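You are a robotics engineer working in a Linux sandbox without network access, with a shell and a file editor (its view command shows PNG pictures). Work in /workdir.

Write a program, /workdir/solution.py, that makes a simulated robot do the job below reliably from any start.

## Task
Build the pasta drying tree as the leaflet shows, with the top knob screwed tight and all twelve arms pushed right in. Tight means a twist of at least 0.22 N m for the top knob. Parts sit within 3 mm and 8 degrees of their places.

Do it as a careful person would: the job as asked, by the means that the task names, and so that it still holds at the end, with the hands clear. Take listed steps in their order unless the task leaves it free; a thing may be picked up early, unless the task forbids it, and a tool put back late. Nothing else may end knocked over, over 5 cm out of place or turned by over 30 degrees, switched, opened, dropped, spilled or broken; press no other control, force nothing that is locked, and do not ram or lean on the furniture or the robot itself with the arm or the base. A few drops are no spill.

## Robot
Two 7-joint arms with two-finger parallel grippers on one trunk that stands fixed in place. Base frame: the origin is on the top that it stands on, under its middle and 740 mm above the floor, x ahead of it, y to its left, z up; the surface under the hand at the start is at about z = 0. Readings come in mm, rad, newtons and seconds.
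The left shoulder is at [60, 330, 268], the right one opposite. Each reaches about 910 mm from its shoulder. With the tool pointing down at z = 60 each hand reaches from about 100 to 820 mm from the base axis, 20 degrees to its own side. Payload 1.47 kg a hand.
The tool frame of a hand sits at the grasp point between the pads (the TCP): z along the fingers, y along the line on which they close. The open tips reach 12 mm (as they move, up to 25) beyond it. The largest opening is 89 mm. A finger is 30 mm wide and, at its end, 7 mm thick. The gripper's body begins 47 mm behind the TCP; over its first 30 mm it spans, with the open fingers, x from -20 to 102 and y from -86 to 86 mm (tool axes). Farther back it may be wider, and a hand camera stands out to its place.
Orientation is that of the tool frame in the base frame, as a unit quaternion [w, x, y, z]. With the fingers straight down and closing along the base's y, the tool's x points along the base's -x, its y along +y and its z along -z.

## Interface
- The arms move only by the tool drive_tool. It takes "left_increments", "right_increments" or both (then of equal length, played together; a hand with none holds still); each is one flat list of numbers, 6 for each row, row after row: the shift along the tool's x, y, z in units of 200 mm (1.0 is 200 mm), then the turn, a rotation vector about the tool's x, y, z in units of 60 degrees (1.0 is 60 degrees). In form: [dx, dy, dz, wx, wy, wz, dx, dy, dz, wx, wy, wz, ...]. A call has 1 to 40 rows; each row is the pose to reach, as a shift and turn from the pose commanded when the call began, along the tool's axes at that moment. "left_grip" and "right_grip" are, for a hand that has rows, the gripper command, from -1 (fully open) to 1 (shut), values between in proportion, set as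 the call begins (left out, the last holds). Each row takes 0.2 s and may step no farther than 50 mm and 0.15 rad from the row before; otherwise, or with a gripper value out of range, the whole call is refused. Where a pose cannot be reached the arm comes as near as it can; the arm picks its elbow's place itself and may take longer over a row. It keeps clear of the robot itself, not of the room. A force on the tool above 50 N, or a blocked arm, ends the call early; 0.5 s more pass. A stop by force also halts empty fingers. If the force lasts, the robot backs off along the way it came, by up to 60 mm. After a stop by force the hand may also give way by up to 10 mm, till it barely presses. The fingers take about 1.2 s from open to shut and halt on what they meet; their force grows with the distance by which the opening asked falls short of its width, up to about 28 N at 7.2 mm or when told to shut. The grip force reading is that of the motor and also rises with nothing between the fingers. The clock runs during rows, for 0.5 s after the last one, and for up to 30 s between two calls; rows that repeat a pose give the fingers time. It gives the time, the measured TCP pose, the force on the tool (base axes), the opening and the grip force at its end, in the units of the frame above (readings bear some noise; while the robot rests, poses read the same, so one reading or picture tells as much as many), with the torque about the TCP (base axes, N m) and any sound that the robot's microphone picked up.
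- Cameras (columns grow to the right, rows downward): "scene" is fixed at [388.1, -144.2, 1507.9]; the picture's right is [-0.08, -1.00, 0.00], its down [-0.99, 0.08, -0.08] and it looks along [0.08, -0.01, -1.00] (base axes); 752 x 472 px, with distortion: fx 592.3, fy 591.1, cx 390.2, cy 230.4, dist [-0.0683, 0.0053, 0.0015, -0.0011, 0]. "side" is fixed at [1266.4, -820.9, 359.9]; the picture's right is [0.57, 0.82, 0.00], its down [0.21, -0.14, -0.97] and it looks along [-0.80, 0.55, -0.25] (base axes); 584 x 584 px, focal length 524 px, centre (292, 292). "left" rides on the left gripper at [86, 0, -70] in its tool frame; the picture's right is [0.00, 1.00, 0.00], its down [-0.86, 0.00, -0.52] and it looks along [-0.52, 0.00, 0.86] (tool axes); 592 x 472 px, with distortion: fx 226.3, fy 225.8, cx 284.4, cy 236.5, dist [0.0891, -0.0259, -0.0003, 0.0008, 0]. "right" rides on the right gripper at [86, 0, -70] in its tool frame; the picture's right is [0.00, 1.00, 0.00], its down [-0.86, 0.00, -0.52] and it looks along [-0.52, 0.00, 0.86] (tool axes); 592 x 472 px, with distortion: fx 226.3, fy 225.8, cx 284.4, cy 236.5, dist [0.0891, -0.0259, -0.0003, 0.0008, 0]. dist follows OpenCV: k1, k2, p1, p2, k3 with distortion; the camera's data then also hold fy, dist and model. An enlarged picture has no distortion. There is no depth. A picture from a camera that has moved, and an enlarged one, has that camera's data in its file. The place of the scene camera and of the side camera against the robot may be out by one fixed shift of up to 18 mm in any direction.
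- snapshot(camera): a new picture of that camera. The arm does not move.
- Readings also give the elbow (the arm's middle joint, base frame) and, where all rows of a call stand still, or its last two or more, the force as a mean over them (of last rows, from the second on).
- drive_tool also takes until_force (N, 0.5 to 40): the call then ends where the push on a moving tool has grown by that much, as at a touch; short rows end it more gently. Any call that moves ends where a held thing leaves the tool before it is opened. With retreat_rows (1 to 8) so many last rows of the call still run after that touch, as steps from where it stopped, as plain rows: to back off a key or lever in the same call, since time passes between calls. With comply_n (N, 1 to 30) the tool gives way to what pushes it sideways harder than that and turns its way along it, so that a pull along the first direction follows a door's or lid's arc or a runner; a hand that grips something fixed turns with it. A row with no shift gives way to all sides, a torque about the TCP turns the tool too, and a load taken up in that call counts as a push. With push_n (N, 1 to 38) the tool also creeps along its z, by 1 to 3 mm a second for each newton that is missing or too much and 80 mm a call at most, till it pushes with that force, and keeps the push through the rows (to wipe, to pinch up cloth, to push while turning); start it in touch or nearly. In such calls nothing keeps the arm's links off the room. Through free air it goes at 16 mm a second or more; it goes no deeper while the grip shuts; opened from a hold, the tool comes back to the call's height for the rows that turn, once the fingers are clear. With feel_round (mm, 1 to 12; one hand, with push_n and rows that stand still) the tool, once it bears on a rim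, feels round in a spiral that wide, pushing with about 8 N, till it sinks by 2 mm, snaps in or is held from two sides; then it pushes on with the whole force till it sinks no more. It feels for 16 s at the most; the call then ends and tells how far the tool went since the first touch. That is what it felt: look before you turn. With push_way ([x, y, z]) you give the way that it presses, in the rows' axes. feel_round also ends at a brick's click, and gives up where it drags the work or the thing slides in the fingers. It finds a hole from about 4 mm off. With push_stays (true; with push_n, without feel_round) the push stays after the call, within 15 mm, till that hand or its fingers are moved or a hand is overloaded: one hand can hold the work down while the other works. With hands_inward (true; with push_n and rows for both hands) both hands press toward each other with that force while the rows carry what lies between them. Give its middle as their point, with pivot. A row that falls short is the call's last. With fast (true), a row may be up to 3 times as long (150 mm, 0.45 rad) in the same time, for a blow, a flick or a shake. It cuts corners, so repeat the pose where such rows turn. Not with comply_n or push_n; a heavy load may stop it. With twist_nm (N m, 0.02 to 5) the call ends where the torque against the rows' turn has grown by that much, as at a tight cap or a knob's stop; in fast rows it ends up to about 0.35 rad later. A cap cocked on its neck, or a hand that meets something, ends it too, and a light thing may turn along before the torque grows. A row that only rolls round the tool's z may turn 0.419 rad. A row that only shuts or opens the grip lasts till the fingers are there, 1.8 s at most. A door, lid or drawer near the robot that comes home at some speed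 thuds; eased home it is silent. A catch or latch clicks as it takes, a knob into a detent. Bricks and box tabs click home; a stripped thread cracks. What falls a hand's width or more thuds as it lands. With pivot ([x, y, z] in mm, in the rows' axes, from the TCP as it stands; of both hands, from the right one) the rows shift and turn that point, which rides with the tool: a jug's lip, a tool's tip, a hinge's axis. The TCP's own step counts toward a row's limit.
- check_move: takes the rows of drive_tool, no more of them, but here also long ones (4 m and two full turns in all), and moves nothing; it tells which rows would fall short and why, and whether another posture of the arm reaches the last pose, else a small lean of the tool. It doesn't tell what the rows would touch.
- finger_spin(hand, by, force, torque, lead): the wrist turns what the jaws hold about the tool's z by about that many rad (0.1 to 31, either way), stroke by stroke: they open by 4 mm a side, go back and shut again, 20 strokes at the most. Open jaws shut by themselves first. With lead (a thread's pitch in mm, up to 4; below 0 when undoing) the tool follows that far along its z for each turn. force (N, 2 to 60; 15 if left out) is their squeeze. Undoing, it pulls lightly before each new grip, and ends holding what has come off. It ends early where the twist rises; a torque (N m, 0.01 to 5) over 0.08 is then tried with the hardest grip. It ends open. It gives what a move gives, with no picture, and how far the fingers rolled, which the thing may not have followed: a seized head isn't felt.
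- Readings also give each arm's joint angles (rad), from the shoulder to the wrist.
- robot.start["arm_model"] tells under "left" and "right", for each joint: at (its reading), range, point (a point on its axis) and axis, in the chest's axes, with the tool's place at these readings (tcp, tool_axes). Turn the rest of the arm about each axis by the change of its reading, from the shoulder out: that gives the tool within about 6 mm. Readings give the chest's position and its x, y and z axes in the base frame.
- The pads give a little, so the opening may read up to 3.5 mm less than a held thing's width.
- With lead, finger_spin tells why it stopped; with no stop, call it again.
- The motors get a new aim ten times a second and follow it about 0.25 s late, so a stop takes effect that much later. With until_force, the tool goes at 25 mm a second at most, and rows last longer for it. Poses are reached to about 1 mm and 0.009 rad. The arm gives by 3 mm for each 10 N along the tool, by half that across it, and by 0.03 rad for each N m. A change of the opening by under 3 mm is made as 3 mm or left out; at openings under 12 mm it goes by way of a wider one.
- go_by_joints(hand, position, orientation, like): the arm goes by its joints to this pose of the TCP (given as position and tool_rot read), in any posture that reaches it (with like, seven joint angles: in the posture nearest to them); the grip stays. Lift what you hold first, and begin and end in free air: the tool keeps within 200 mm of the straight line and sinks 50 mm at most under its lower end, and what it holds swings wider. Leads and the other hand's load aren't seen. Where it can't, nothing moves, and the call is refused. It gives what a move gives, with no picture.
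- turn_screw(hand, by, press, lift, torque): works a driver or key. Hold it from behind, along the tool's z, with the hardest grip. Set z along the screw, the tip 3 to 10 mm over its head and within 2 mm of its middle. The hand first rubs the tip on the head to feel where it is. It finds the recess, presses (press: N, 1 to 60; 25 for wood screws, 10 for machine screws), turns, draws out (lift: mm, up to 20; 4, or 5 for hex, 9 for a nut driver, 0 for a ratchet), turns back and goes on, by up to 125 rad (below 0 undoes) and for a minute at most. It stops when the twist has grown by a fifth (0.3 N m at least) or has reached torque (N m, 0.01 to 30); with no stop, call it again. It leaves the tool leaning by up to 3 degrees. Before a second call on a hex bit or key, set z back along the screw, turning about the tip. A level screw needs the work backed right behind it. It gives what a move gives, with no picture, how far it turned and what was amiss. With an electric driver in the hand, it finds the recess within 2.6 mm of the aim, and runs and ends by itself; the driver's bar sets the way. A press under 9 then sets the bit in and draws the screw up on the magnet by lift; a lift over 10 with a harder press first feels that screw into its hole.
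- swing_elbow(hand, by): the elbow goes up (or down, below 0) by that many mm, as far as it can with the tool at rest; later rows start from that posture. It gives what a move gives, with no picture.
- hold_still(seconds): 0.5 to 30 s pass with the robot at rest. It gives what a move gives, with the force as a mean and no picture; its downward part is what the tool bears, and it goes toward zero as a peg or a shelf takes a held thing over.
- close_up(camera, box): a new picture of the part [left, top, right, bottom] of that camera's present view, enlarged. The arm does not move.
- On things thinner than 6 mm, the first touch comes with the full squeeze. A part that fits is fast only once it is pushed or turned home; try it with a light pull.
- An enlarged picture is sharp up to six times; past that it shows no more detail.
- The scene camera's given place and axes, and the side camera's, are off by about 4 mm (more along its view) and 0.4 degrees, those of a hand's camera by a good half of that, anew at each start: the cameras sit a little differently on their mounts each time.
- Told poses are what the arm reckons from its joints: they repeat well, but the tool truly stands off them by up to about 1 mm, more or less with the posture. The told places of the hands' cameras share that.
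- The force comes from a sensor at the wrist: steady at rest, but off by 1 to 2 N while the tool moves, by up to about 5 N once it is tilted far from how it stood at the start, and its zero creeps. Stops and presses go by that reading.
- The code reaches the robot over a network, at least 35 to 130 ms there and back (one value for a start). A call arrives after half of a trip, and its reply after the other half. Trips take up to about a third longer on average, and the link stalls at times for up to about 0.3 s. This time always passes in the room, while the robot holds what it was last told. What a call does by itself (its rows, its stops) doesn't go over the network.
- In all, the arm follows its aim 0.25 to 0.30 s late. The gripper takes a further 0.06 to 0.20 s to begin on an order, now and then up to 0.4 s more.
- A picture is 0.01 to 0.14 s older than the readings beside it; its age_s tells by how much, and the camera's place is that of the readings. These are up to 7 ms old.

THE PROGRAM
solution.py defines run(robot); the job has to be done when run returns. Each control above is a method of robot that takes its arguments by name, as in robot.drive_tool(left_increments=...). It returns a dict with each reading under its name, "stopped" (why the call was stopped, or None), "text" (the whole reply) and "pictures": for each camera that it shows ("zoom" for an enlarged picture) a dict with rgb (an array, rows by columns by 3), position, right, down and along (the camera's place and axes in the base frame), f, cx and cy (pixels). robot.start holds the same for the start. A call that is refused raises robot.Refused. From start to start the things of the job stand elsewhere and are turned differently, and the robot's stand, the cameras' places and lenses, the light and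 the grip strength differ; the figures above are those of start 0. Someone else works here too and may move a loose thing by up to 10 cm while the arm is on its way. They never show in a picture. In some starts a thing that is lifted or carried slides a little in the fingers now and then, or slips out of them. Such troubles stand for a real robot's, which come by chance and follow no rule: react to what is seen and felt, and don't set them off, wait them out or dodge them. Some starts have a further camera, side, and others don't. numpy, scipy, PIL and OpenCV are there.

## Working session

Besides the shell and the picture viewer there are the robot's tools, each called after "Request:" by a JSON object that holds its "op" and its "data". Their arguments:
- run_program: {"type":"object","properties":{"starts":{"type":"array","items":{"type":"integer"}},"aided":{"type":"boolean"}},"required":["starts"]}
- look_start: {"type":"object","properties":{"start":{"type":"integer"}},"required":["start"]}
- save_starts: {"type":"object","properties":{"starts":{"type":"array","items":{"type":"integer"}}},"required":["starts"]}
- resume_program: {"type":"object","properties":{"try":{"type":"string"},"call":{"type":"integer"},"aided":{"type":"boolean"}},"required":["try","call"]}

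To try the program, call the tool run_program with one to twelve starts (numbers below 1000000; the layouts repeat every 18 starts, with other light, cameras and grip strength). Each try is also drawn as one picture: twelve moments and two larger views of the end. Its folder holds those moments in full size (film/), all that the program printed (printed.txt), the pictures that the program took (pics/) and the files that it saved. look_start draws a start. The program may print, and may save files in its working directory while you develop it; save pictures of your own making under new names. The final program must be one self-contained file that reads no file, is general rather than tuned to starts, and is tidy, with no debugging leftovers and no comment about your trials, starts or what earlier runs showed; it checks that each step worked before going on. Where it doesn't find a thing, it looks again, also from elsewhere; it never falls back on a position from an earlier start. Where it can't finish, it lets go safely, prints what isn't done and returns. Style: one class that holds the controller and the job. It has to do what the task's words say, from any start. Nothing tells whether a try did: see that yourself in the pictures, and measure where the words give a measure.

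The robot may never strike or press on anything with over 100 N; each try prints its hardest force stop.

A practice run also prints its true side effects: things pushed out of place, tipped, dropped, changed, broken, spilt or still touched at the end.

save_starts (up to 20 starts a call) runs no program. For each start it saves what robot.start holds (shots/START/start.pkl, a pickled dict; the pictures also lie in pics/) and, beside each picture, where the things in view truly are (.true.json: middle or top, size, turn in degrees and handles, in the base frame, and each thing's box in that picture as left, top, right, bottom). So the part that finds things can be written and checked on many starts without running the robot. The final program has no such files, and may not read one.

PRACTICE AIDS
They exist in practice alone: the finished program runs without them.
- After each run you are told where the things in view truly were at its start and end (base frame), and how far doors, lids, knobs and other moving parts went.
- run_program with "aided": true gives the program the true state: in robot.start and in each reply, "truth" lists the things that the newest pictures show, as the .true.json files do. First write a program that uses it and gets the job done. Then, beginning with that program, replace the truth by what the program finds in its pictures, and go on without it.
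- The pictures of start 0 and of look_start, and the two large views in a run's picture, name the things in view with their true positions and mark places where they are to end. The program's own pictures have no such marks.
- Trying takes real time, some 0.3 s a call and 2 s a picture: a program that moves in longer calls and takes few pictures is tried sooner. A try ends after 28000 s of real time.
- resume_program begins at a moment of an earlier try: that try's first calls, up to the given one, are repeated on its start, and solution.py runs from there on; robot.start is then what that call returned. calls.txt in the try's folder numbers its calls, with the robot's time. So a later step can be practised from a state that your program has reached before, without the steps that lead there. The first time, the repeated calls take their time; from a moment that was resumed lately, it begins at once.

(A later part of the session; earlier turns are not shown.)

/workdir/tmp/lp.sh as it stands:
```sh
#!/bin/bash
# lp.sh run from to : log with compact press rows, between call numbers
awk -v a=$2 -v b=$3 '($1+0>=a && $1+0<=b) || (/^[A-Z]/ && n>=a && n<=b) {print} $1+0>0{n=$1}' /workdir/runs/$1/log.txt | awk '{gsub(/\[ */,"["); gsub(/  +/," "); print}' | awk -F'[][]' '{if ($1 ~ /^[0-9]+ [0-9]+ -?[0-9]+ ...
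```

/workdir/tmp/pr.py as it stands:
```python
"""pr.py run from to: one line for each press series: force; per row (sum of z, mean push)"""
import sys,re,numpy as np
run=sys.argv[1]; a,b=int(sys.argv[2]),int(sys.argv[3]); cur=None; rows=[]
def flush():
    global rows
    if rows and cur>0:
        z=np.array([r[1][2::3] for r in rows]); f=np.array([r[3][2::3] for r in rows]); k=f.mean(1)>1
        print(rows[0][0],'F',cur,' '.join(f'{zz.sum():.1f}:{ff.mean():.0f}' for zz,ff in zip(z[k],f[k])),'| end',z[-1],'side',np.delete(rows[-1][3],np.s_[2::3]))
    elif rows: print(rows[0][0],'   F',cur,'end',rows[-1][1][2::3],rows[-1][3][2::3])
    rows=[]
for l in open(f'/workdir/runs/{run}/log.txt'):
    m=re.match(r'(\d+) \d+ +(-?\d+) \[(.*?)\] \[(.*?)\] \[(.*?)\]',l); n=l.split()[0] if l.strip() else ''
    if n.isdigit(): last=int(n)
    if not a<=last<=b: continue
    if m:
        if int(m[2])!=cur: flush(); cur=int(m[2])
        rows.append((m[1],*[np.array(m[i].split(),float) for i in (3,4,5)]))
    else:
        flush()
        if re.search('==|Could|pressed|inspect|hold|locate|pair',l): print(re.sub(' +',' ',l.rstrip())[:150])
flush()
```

```bash
cd /workdir; bash tmp/lp.sh 028_start82 918 975 170 | cut -c1-175 | head -70; echo; python3 tmp/pr.py 028_start87 280 400 | cut -c1-250;  python3 tmp/pr.py 028_start85 700 830 | cut -c1-250; python3 tmp/pr.py 028_start87 1110 1300 | cut -c1-250
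```

```text
919 1224 18  1.1 -1.1 33.4 0.1 0.4 22.2 | 0. 0. 0. 0.3 -0.1 -2.7
920 1225 18  0.4 -0.2 32.3 0.1 0.4 22.2 | 0.1 -0.1 -0. 0.2 0. -3.1
921 1226 18  -0.2 0.9 31. -0.1 0.4 21.8 | 0. -0.6 0. 0.7 0.6 -2.5
922 1227 18  -0.2 0.9 31. -0. 0.5 21.7 | 0. -0.6 0. 0.7 0.8 -2.5
923 1228 18  0.3 -1.1 30.2 -0.5 0.3 22.1 | 0.1 -0.2 -0. 0. 0.9 -2.7
924 1229 18  1.1 -0.3 28.6 -0.5 0.4 22.2 | 0.1 0. -0. 0.2 0.1 -3.1
925 1230 18  0.2 0.4 28.7 -0.1 0.4 22.4 | 0.2 -0.2 0.1 0.2 0.9 -3.3
926 1231 18  -0.3 0.4 28. -0. 0.2 21.8 | 0.2 -0.1 0.1 0.6 1.5 -2.8
927 1232 18  -0.5 -0.5 28.1 0.2 0.1 22.2 | 0.3 -0.1 -0.1 0.1 2.5 -2.9
928 1233 18  -1.1 -0.5 27. -0.3 -0.6 22.2 | 0.3 0.1 0. 0.1 1.2 -3.2
929 1234 18  1. -0.2 26.5 -0.3 -0.9 22.3 | 0.3 0.2 0.1 -0.2 0.4 -3. 
930 1235 18  -0.7 0.5 25.8 -0.3 -0.6 22.3 | 0.3 -0.1 0.1 -0.2 0. -2.8
931 1236 18  1.2 -0.2 25.1 0.2 -0.3 20.7 | 0.2 0. -0.2 -0.3 -1.9 -1.3
932 1237 18  -0.5 0.5 23.4 1.3 -0.6 20.4 | 0.3 0. 0. 0.2 -1. -1.5
933 1238 18  -0.5 0.6 23.5 1.1 -0.4 20.3 | 0.4 0. -0.1 0.3 -1. -1.4
934 1239 18  -0.3 -1.4 22.1 -1. 0. 18.5 | 0.4 -0.4 0.5 0.4 -2.6 0.1
935 1240 18  -0.1 -1.2 22.9 -0.4 0.8 18.  | 0. -2.1 2.5 -0. -1. 2.7
936 1241 18  -0.5 -0.9 22.1 -0.2 0.8 18.  | -0.1 -2.1 4.9 0.3 -0.8 4.9
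937 1242 18  0.1 1.1 17.8 -0.2 1.1 13.5 | -0.6 -1.7 1.1 -0.5 2. 2. 
938 1243 18  0.4 1.6 14.7 -0.6 0.9 11.5 | -0.5 -0.2 -0. -0.2 2.2 0.8
938 1243 -3  0.4 1.6 14.7 -0.6 0.9 11.5 | -0.5 -0.2 -0. -0.2 2.2 0.8
939 1244 -3  0.4 1. 15.9 0.1 0. 13.4 | -0.9 1.3 -0.9 -0.7 2.8 -0.4
940 1245 -3  0.6 0.8 17.1 0.3 -0.5 14.8 | -0. 2.3 -1.4 0.1 0. -2.5
941 1246 -3  0.1 -0.2 18.2 0.4 -0.6 15.1 | 0.1 1.3 -0.6 0.4 1. -1.3
942 1247 -3  0.1 -0.4 19.5 -0.2 -0.7 16.4 | 0.7 0.5 -0.7 0.7 -0.3 -1.1
943 1248 -3  -0.4 -0.3 21.1 0.1 -0.9 16.8 | 0.5 0.2 -0.4 0.2 -0.3 -1.3
944 1249 -3  -0.1 -0.5 21.7 -0.4 -0.9 18.  | 0. 0.3 -0.3 0.4 -1.9 -1.8
945 1250 -3  0.3 -0.8 24.7 0. -0.6 18.6 | 0.1 -0.2 -0.1 0.2 -2.4 -0.8
946 1251 -3  -0.5 0.4 25.7 -0.3 0. 20.  | -0. -0.5 -0.2 0.2 -3. -1.2
947 1252 -3  0.5 0.1 27.5 0.2 0.3 20.4 | -0. -0.2 -0.1 -0.1 -1.1 -1.5
948 1253 -3  -0.5 0.1 29.1 0.2 0.4 21.2 | -0.1 -0.2 0. 0.1 -0.4 -2.7
951 1257 put_away left left arm [215.88 118.53 22. ]
955 1262 hold left arm 0.26 0.77 [-0.76 0.23 0.52 0.21 -3.02 -0. ] tip [-4.18 -0. 4.58] SLID
957 1266 ! drive_tool stopped in row 11 (left hand): the force on the tool changed by as much as was asked
Could not push in 6 arms: an arm did not go into its hole
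959 1269 == push in 6 arms cpu 40 real 2123 mem 330
959 1269 pair 4 -100 1.65
959 1269 choose_arm left 0.92 ('left', array([215.88, 118.53, 22. ]), False)
962 1271 measure arm [215.12 118.95 22. ] [-28.6 0. ] [0.94, 0.55] (0.95, 21.7, -0.7) True
964 1276 ! drive_tool stopped in row 13 (left hand): the force on the tool changed by as much as was asked
966 1278 take left arm [-0.39 0.06 -2.65] 11.6
968 1280 face 4 0.86
974 1288 hold left arm 0.9 0.89 [0.25 -0.14 0.55 0.12 -0.52 -0. ] tip [-0.28 -0.26 1.2 ] 
974 1288 locate left [-0.84 1.09 -0.54] [-0.12 -0.24 -1.86] [0.91 0.56 0.48 0.76 0. 0.15 0.48 0.9 ]
975 1288 locate right [-0.52 0.44 -0.68] [-0.16 0.34 -1.56] [0.85 0.72 0.66 0.85 0.7 0.7 0.5 ]

285 504 hold left arm 0.95 0.98 [ 0.54 -0.01 1.18 0.02 -1.1 -0. ] tip [-0.69 -0.04 2.69]
285 504 locate left [ 1.08 -1.16 -0.25] [-0.13 -0.17 -3.27] [0.97 0.95]
286 504 hold right arm 0.77 0.8 [ 0.39 -0.56 2.6 -1.18 -0.6 0. ] tip [-0.26 0.72 3.45]
286 504 locate right [ 0.02 -0.34 -0.24] [-0.14 0.12 -3.37] [0.98 0.77]
289 F 18 52.5:4 52.6:9 52.6:11 52.5:14 51.5:16 49.2:17 47.9:17 47.5:17 46.8:17 46.2:17 44.7:17 44.4:17 43.7:17 43.1:18 | end [26.  17.1] side [-0.2 -1.1 -0.1  2.6]
306    F -3 end [40.  20.5] [ 0.  -3.2]
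319 F 18 43.3:4 43.3:9 43.2:11 42.9:14 42.8:16 42.6:18 | end [25.  17.6] side [0.8 3.  0.7 2.1]
341    F -3 end [39.2 20. ] [-0.2 -2.3]
353 F 18 36.2:5 36.2:9 36.3:12 36.3:15 34.8:16 33.2:16 31.0:16 30.1:17 29.4:17 28.7:17 27.4:17 | end [13.7 13.7] side [-0.6 -2.6  0.3  1.5]
379    F -3 end [13.  14.1] [-2.4 -2.5]
383 F 30 27.4:5 27.4:8 27.3:10 27.2:14 26.5:17 26.4:20 26.4:23 26.1:27 24.9:28 23.0:28 | end [11. 12.] side [ 0.3 -0.9  0.3  1.6]
395    F 0 end [10.1 12.6] [1.2 1.8]
705 978 hold left arm 0.98 0.97 [ 0.79 -0.15 1.18 -0.34 -0.42 -0. ] tip [0.38 0.18 1.69]
705 978 locate left [-1.13 1.21 -0.53] [0.27 0.65 1.7 ] [0.99 0. 0.83 0.51 0. 0.98]
706 978 locate right [-0.04 -0.49 0.23] [-0.76 0.02 0.43] [0.77 0.49 0.74 0.38 0.79]
713 F 18 43.7:4 43.7:7 43.6:11 43.5:15 43.4:18 | end [30.5 12.9] side [ 0.9 -0.1  0.8 -2.8]
719    F -3 end [43.8 21.7] [-0.3 -2.7]
732 F 18 43.6:2 43.5:3 43.7:7 43.7:12 43.6:16 43.8:18 | end [26.2 17.6] side [ 1.2  0.1  1.9 -2.2]
751    F -3 end [40.6 20.6] [ 0.3 -2.4]
763 F 18 43.1:4 43.2:7 36.8:4 36.7:8 36.8:12 35.0:15 33.5:15 30.4:16 29.2:16 27.9:17 | end [15.2 12.7] side [-1.2 -2.8 -0.6 -0.3]
788    F -3 end [13.8 13.7] [-4.3 -2.7]
791 F 30 27.8:4 27.8:8 27.5:11 27.5:16 27.6:19 27.3:23 27.1:26 26.1:28 23.3:28 | end [14.2  9.1] side [1.3 0.5 1.6 2. ]
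802    F 0 end [11.4 11.7] [-1.  -0.8]
814 1087 locate left [-0.56 0.94 -1.15] [ 0.3 0.03 -0.11] [0.88 0.52 0.85 0.58 0.76]
814 1087 inspect left [13.59 -0.93 -0.09] [0.93 0.85 0.82 0.85]
814 1087 locate right [ 0.42 -0.8 -0.94] [-0.51 0.04 -0.38] [0.83 0.41 0.78 0.48 0.45]
814 1087 inspect right [20.67 -2.24 -0.31] [0.89 0.77 0.78 0.15]
817 F 4 -2.0:3 -2.3:5 | end [-1.3 -1. ] side [-0.1 -0.1  0.  -0.4]
822 F 37 31.8:4 31.7:8 31.4:11 31.6:15 31.3:20 30.9:24 30.4:28 27.4:29 26.8:33 | end [11.4 15.4] side [-0.4 -0.2 -0.1  0.1]
1110 1555 locate left [-0.5 1.05 -0.4 ] [ 0.48 -0.22 -0.07] [0.89 0.64 0.85 0.47 0.65 0.65 0.9 ]
1111 1555 hold right arm 0.91 0.92 [ 0.03 -0.01 0.38 0.15 -0.78 -0. ] tip [-0.75 -0.16 1.34]
1111 1555 locate right [ 1.12 0.26 -0.69] [0.44 0.79 0.3 ] [0.88 0. 0.54 0.51 0.94 0.1 0.87 0.91]
1118 F 18  | end [12.5 33.3] side [ 0.2 -3.4  0.   0. ]
1119 F 18  | end [12.5 31.3] side [ 0.1 -3.4  0.   0.6]
1120 F 18  | end [12.6 29.3] side [ 0.2 -3.5  0.1  0.7]
1121 F 18 42.3:2 | end [13.4 28.9] side [ 0.7 -3.   0.7  0.3]
1122 F 18 42.2:6 | end [12.9 29.3] side [ 0.6 -1.4  0.4 -1. ]
1123 F 18 41.8:11 | end [12.4 29.4] side [ 1.  -0.5  0.9 -1.9]
1124 F 18 41.8:13 | end [11.9 29.9] side [ 0.8 -0.8  0.8 -1.8]
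1125 F 18 41.0:17 | end [11.3 29.7] side [ 0.8 -1.1  0.6 -1.1]
1126 F 18 41.0:18 | end [11.3 29.7] side [ 0.3 -1.5  0.3  0.2]
1126    F -3 end [11.3 29.7] [17.3 18.2]
1127    F -3 end [11.9 29.4] [ 9.9 12. ]
1128    F -3 end [11.6 29.5] [3.5 5.9]
1129    F -3 end [11.9 29.6] [-1.4 -0.2]
1130    F -3 end [12.7 31.3] [-1.  -0.1]
1131    F -3 end [13.5 33.2] [-1.5 -0.2]
1132    F -3 end [13.9 34.6] [-1.8 -0.2]
1133    F -3 end [14.9 36.3] [-1.3 -0.6]
1134    F -3 end [16.3 37.8] [-1.2 -0.5]
1135    F -3 end [16.9 39.2] [-1.  -0.2]
1136    F -3 end [17.7 40.5] [-1.8 -0.5]
1137    F -3 end [18.9 41.3] [-2.3 -0.1]
1138    F -3 end [18.9 43.5] [-2.8 -0.2]
1140 F 18  | end [19.  32.9] side [-0.  -2.3  0.   0. ]
1141 F 18  | end [19.  31.9] side [-0.1 -2.2 -0.3  0.3]
1142 F 18  | end [19.  31.4] side [-0.  -2.2 -0.2  0.4]
1143 F 18  | end [19.  30.6] side [ 0.  -2.4  0.2  0.1]
1144 F 18  | end [19.1 30.7] side [ 0.6 -0.9 -0.4  0.1]
1145 F 18  | end [19.5 29.3] side [0.3 0.5 0.1 0. ]
1146 F 18  | end [19.3 27.4] side [-0.1  1.5  0.   0.2]
1147 F 18  | end [19.  26.5] side [-0.1  2.4  0.2  0. ]
1148 F 18  | end [19.  24.9] side [-0.1  2.5 -0.1  0. ]
1149 F 18  | end [19.  23.5] side [ 0.1  2.5  0.1 -0.1]
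1150 F 18 41.8:1 | end [19.6 22.2] side [0.6 0.5 1.  0.3]
1151 F 18 41.8:3 | end [18.5 23.3] side [ 1.  -0.1  1.3  1.2]
1152 F 18 41.7:7 | end [18.1 23.6] side [ 1.5  0.1  1.1 -0.5]
1153 F 18 41.6:10 | end [17.4 24.2] side [ 2.   0.3  2.  -0.2]
1154 F 18 41.5:14 | end [16.8 24.7] side [ 2.   0.8  1.4 -0.8]
1155 F 18 41.6:17 | end [16.8 24.8] side [ 2.   0.5  1.9 -0.6]
1156 F 18 41.4:18 | end [16.6 24.8] side [ 1.5  0.3  1.1 -0.8]
1156    F -3 end [16.6 24.8] [17.7 18.3]
1157    F -3 end [17.6 23.9] [11.1 11.5]
1158    F -3 end [18.  23.4] [2.9 3.7]
1159    F -3 end [18.3 24.6] [-2.1 -0.8]
1160    F -3 end [17.9 26.4] [-1.9 -0.4]
1161    F -3 end [18.9 27.6] [-1.5 -0.3]
1162    F -3 end [19.4 28.7] [-1.4 -0.4]
1163    F -3 end [20.3 30.8] [-2.4 -0.4]
1164    F -3 end [20.5 32.2] [-2.7 -0.5]
1165    F -3 end [20.8 33.5] [-3.  -0.6]
1166    F -3 end [20.9 34.3] [-2.8 -0.4]
1167    F -3 end [21.  35.9] [-2.9 -0.7]
1168    F -3 end [21.  37.3] [-3.3 -0.5]
1169    F -3 end [20.9 38.6] [-3.7 -0.6]
1171 F 18  | end [20.9 33.6] side [0.2 0.  0.  0. ]
1172 F 18  | end [21.3 33.3] side [-0.1 -0.3  0.  -0.1]
1173 F 18  | end [21.3 33.3] side [-0.2 -1.2 -0.  -0.7]
1174 F 18  | end [21.1 33.4] side [ 0.  -2.1 -0.  -0.3]
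1175 F 18  | end [21.2 33.7] side [ 0.1 -1.9  0.2 -0.3]
1176 F 18  | end [21.1 33.1] side [ 0.2 -1.8  0.2  0. ]
1177 F 18  | end [21.3 33.2] side [ 0.1 -2.   0.1 -0.4]
1178 F 18  | end [21.3 32.6] side [ 0.  -2.1 -0.1 -0.2]
1179 F 18  | end [21.5 32.6] side [-0.4 -1.9  0.1 -0.1]
1180 F 18  | end [21.1 32.1] side [-0.  -1.5 -0.1  0. ]
1181 F 18  | end [21.3 31.6] side [ 0.2 -1.1 -0.  -0.3]
1182 F 18  | end [20.7 31.4] side [-0.3 -1.2  0.1 -0.1]
1183 F 18  | end [20.7 30.5] side [ 0.  -0.1  0.1 -0.1]
1184 F 18  | end [21.2 30.6] side [ 0.  -0.2  0.  -0.2]
1185 F 18  | end [21.2 30. ] side [-0.4  1.9  0.  -0.5]
1186 F 18  | end [21.2 29.7] side [-0.4  2.3  0.2 -0.2]
1187 F 18  | end [21.1 28.7] side [-0.2  2.3  0.3 -0.1]
1188 F 18  | end [21.1 28.3] side [-0.2  2.4  0.2 -0.2]
1189 F 18  | end [21.4 27.9] side [-0.   1.5 -0.  -0.3]
1190 F 18  | end [21.3 26.8] side [ 0.1  1.3  0.2 -0.1]
1191 F 18  | end [21.3 26.6] side [ 0.1  0.2  0.2 -0.3]
1192 F 18  | end [21.2 26.3] side [ 0.2  0.3  0.2 -0.2]
1193 F 18  | end [21.2 26.1] side [ 0.2  0.3  0.4 -0.4]
1194 F 18  | end [21.6 24.8] side [-0.2  0.1  0.3 -0.1]
1195 F 18  | end [19.5 24.5] side [-0.3 -2.6  0.2 -0.2]
1196 F 18  | end [19.3 23.6] side [-0.2 -3.6 -0.1 -0.2]
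1197 F 18  | end [19.9 21.6] side [ 0.5 -2.3  0.3  0. ]
1198 F 18 41.5:3 | end [18.6 22.9] side [ 0.6 -1.1  0.1  0. ]
1199 F 18 41.2:8 | end [17.5 23.7] side [ 1.2 -0.6  1.2 -0.8]
1200 F 18 41.1:11 | end [17.3 23.8] side [ 1.   0.6  0.6 -1.1]
1201 F 18 41.1:15 | end [16.2 24.9] side [ 0.9  1.3  0.7 -1.4]
1202 F 18 41.1:17 | end [15.8 25.3] side [ 0.4  2.2 -0.2 -1.2]
1202    F -3 end [15.8 25.3] [17.1 17.5]
1203    F -3 end [16.8 24.5] [10.2 11.1]
1204    F -3 end [17. 24.] [2.9 3.5]
1205    F -3 end [17.7 25.4] [-0.8  0.3]
1206    F -3 end [18.8 27.1] [-1.4  0.1]
1207    F -3 end [19.7 28.7] [-1.7 -0. ]
1208    F -3 end [20.5 30.7] [-2.5  0.2]
1209    F -3 end [20.8 32.3] [-2.4  0.3]
1210    F -3 end [21.3 34.3] [-3.2  0.4]
1211    F -3 end [21.7 35.7] [-3.8  0.3]
1212    F -3 end [21.1 38. ] [-2.9  0.2]
1213    F -3 end [21.4 39.4] [-3.4  0.5]
1215 F 18  | end [21.4 34. ] side [ 0.2 -2.7  0.   0. ]
1216 F 18  | end [21.6 33. ] side [-0.  -2.8  0.2 -0.3]
1217 F 18  | end [21.7 32.7] side [-0.  -2.8  0.3  0.1]
1218 F 18  | end [21.4 32.6] side [-0.2 -2.9 -0.1 -0.1]
1219 F 18  | end [21.9 32.6] side [-0.3 -2.6  0.2 -0.4]
1220 F 18  | end [21.9 32.5] side [-0.1 -2.5 -0.2 -0.3]
1221 F 18  | end [21.7 31.8] side [ 0.  -1.5  0.   0. ]
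1222 F 18  | end [21.4 31.9] side [ 0.1 -1.8 -0.  -0.1]
1223 F 18  | end [21.3 31.9] side [ 0.1 -2.   0.3  0.1]
1224 F 18  | end [21. 32.] side [0.6 0.6 0.3 0.2]
1225 F 18  | end [21.4 31. ] side [ 0.2  0.8 -0.1 -0.2]
1226 F 18  | end [21.3 30.6] side [-0.6  2.3 -0.2  0. ]
1227 F 18  | end [20.9 30.4] side [-0.3  2.9  0.  -0.4]
1228 F 18  | end [20.8 30.1] side [-0.1  3.7  0.2  0.1]
1229 F 18  | end [20.8 29.4] side [-0.1  3.7  0.1  0.1]
1230 F 18  | end [20.8 28. ] side [-0.1  2.5 -0.1 -0.1]
1231 F 18  | end [21.1 26.8] side [0.2 2.3 0.  0. ]
1232 F 18  | end [20.8 26.7] side [-0.3  1.2  0.   0. ]
1233 F 18  | end [21.2 25.2] side [-0.3 -0.3  0.3  0.1]
1234 F 18  | end [20.9 25.3] side [-0.2 -1.5  0.2  0.1]
1235 F 18  | end [21.2 25.3] side [-0.1 -2.1  0.1  0.2]
1236 F 18  | end [21.1 24.4] side [-0.  -2.8 -0.1  0.2]
1237 F 18  | end [19.4 24.5] side [ 0.  -3.2  0.1  0. ]
1238 F 18  | end [19.3 23.1] side [-0.2 -2.1  0.1 -0.2]
1239 F 18 41.3:4 | end [18.2 23.1] side [ 0.3 -1.4  0.7 -0.5]
1240 F 18 41.2:7 | end [18.1 23.1] side [ 0.5 -1.   0.9  0.2]
1241 F 18 41.3:11 | end [16.8 24.5] side [ 1.1  0.3  1.  -0.8]
1242 F 18 41.2:16 | end [16.4 24.8] side [ 1.5  1.1  1.2 -0.8]
1243 F 18 40.9:18 | end [15.5 25.4] side [ 1.4  1.9  1.  -0.6]
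1243    F -3 end [15.5 25.4] [17.4 18.5]
1244    F -3 end [16.2 24.9] [10.4 11.6]
1245    F -3 end [16.9 23.7] [3.7 4.5]
1246    F -3 end [18.  25.6] [-0.9 -0.1]
1247    F -3 end [18.6 27.5] [-1.1  0.1]
1248    F -3 end [19.8 28.8] [-1.8 -0.1]
1249    F -3 end [20.6 31.1] [-2.5  0. ]
1250    F -3 end [21.1 31.8] [-2.7 -0. ]
1251    F -3 end [21.6 33.5] [-3.2  0.1]
1252    F -3 end [21.6 35.7] [-3.1  0.1]
1253    F -3 end [21.6 36.9] [-2.9  0. ]
1254    F -3 end [21.8 38.8] [-3.1  0.1]
1256 F 18  | end [21.7 33.4] side [-0.2 -1.9  0.   0. ]
1257 F 18  | end [21.9 33.4] side [-0.1 -2.2  0.1  0.1]
1258 F 18  | end [21.6 33.5] side [-0.  -3.2  0.2 -0.1]
1259 F 18  | end [21.6 31.7] side [ 0.  -3.1  0.  -0.2]
1260 F 18  | end [22. 32.] side [-0.1 -2.5  0.1  0. ]
1261 F 18  | end [21.5 31.9] side [ 0.  -2.3 -0.3 -0.1]
1262 F 18  | end [21.5 30.5] side [ 0.1 -2.  -0.1  0. ]
1263 F 18  | end [21.5 29.5] side [ 0.1 -2.2 -0.2  0. ]
1264 F 18  | end [20.8 29.6] side [-0.1 -2.3  0.1 -0.1]
1265 F 18  | end [21.5 28.8] side [0.1 0.7 0.1 0.2]
1266 F 18  | end [21.5 28.2] side [-0.2  2.6  0.1  0.1]
1267 F 18  | end [21.4 28.2] side [-0.2  2.5  0.   0.2]
1268 F 18  | end [20.9 27.3] side [ 0.1  4.1  0.  -0.3]
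1269 F 18  | end [20.8 26.4] side [-0.1  3.6 -0.1  0. ]
1270 F 18  | end [20.9 24.9] side [-0.3  2.7  0.1 -0.1]
1271 F 18  | end [19.3 23.5] side [-0.4  2.3  0.1 -0.2]
1272 F 18  | end [19.2 21.7] side [0.3 1.3 0.1 0. ]
1273 F 18  | end [19.2 21.4] side [-0.1  0.5  0.1 -0.1]
1274 F 18 39.3:3 | end [17.8 21.5] side [ 0.  -1.  -0.  -1.6]
1275 F 18 35.4:4 | end [15.8 19.6] side [ 1.1 -0.6  1.2 -2.3]
1276 F 18 35.3:8 | end [15.3 20. ] side [ 1.2 -1.2  1.2 -2.1]
1277 F 18 35.1:12 | end [15.3 19.8] side [ 1.1 -1.1  1.4 -1.5]
1278 F 18 34.9:15 | end [15.  19.9] side [ 1.3 -0.8  1.3 -2.5]
1279 F 18 33.1:16 | end [13.8 19.3] side [ 1.3 -1.6  1.1 -2.5]
1280 F 18 31.3:16 | end [13.4 17.9] side [ 0.2 -2.3  0.3 -1.9]
1281 F 18 30.3:16 | end [12.8 17.5] side [-0.3 -2.1 -0.1 -1.9]
1282 F 18 27.8:16 | end [11.  16.8] side [-0.5 -1.7 -0.5 -1.6]
1282    F -3 end [11.  16.8] [15.9 16.1]
1283    F -3 end [11.5 15.5] [8.5 8.6]
1284    F -3 end [12.9 14.2] [0.5 0.8]
1285    F -3 end [12.4 14.7] [-2.5 -1.9]
1286    F -3 end [12.4 14.7] [-3.  -2.5]
1286 F 30  | end [12.4 14.7] side [-1.  -2.6 -0.9 -0.6]
1287 F 30  | end [12.1 15.4] side [ 0.2 -2.1 -0.  -1.1]
1288 F 30  | end [11.8 15.8] side [ 1.9 -1.   1.6 -0.6]
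1289 F 30  | end [12.7 14.9] side [ 2.5  0.5  2.8 -3.1]
1290 F 30  | end [12.7 14.4] side [ 2.   1.1  2.7 -1.5]
1291 F 30 27.2:3 | end [12.8 14.4] side [ 1.7  1.6  1.2 -1. ]
1292 F 30 27.1:7 | end [12.2 14.9] side [ 2.   2.9  1.8 -1.1]
1293 F 30 27.3:10 | end [12.2 15.1] side [ 1.3  2.9  0.6 -0.2]
1294 F 30 27.2:14 | end [11.8 15.4] side [0.9 3.8 0.3 0.9]
1295 F 30 25.5:16 | end [11.3 14.2] side [ 0.5  3.8 -0.4  0.9]
1296 F 30 24.4:18 | end [10.9 13.5] side [ 0.1  3.7 -0.1  0.5]
1297 F 30 22.7:20 | end [10.2 12.5] side [-0.3  3.1 -0.5  1.7]
1297    F 0 end [10.2 12.5] [20.3 20.1]
1298    F 0 end [10.9 11.6] [12.8 12.8]
1299    F 0 end [12.1 10.4] [4.7 5.1]
1300    F 0 end [12.6  9.9] [-1.   0.1]
```

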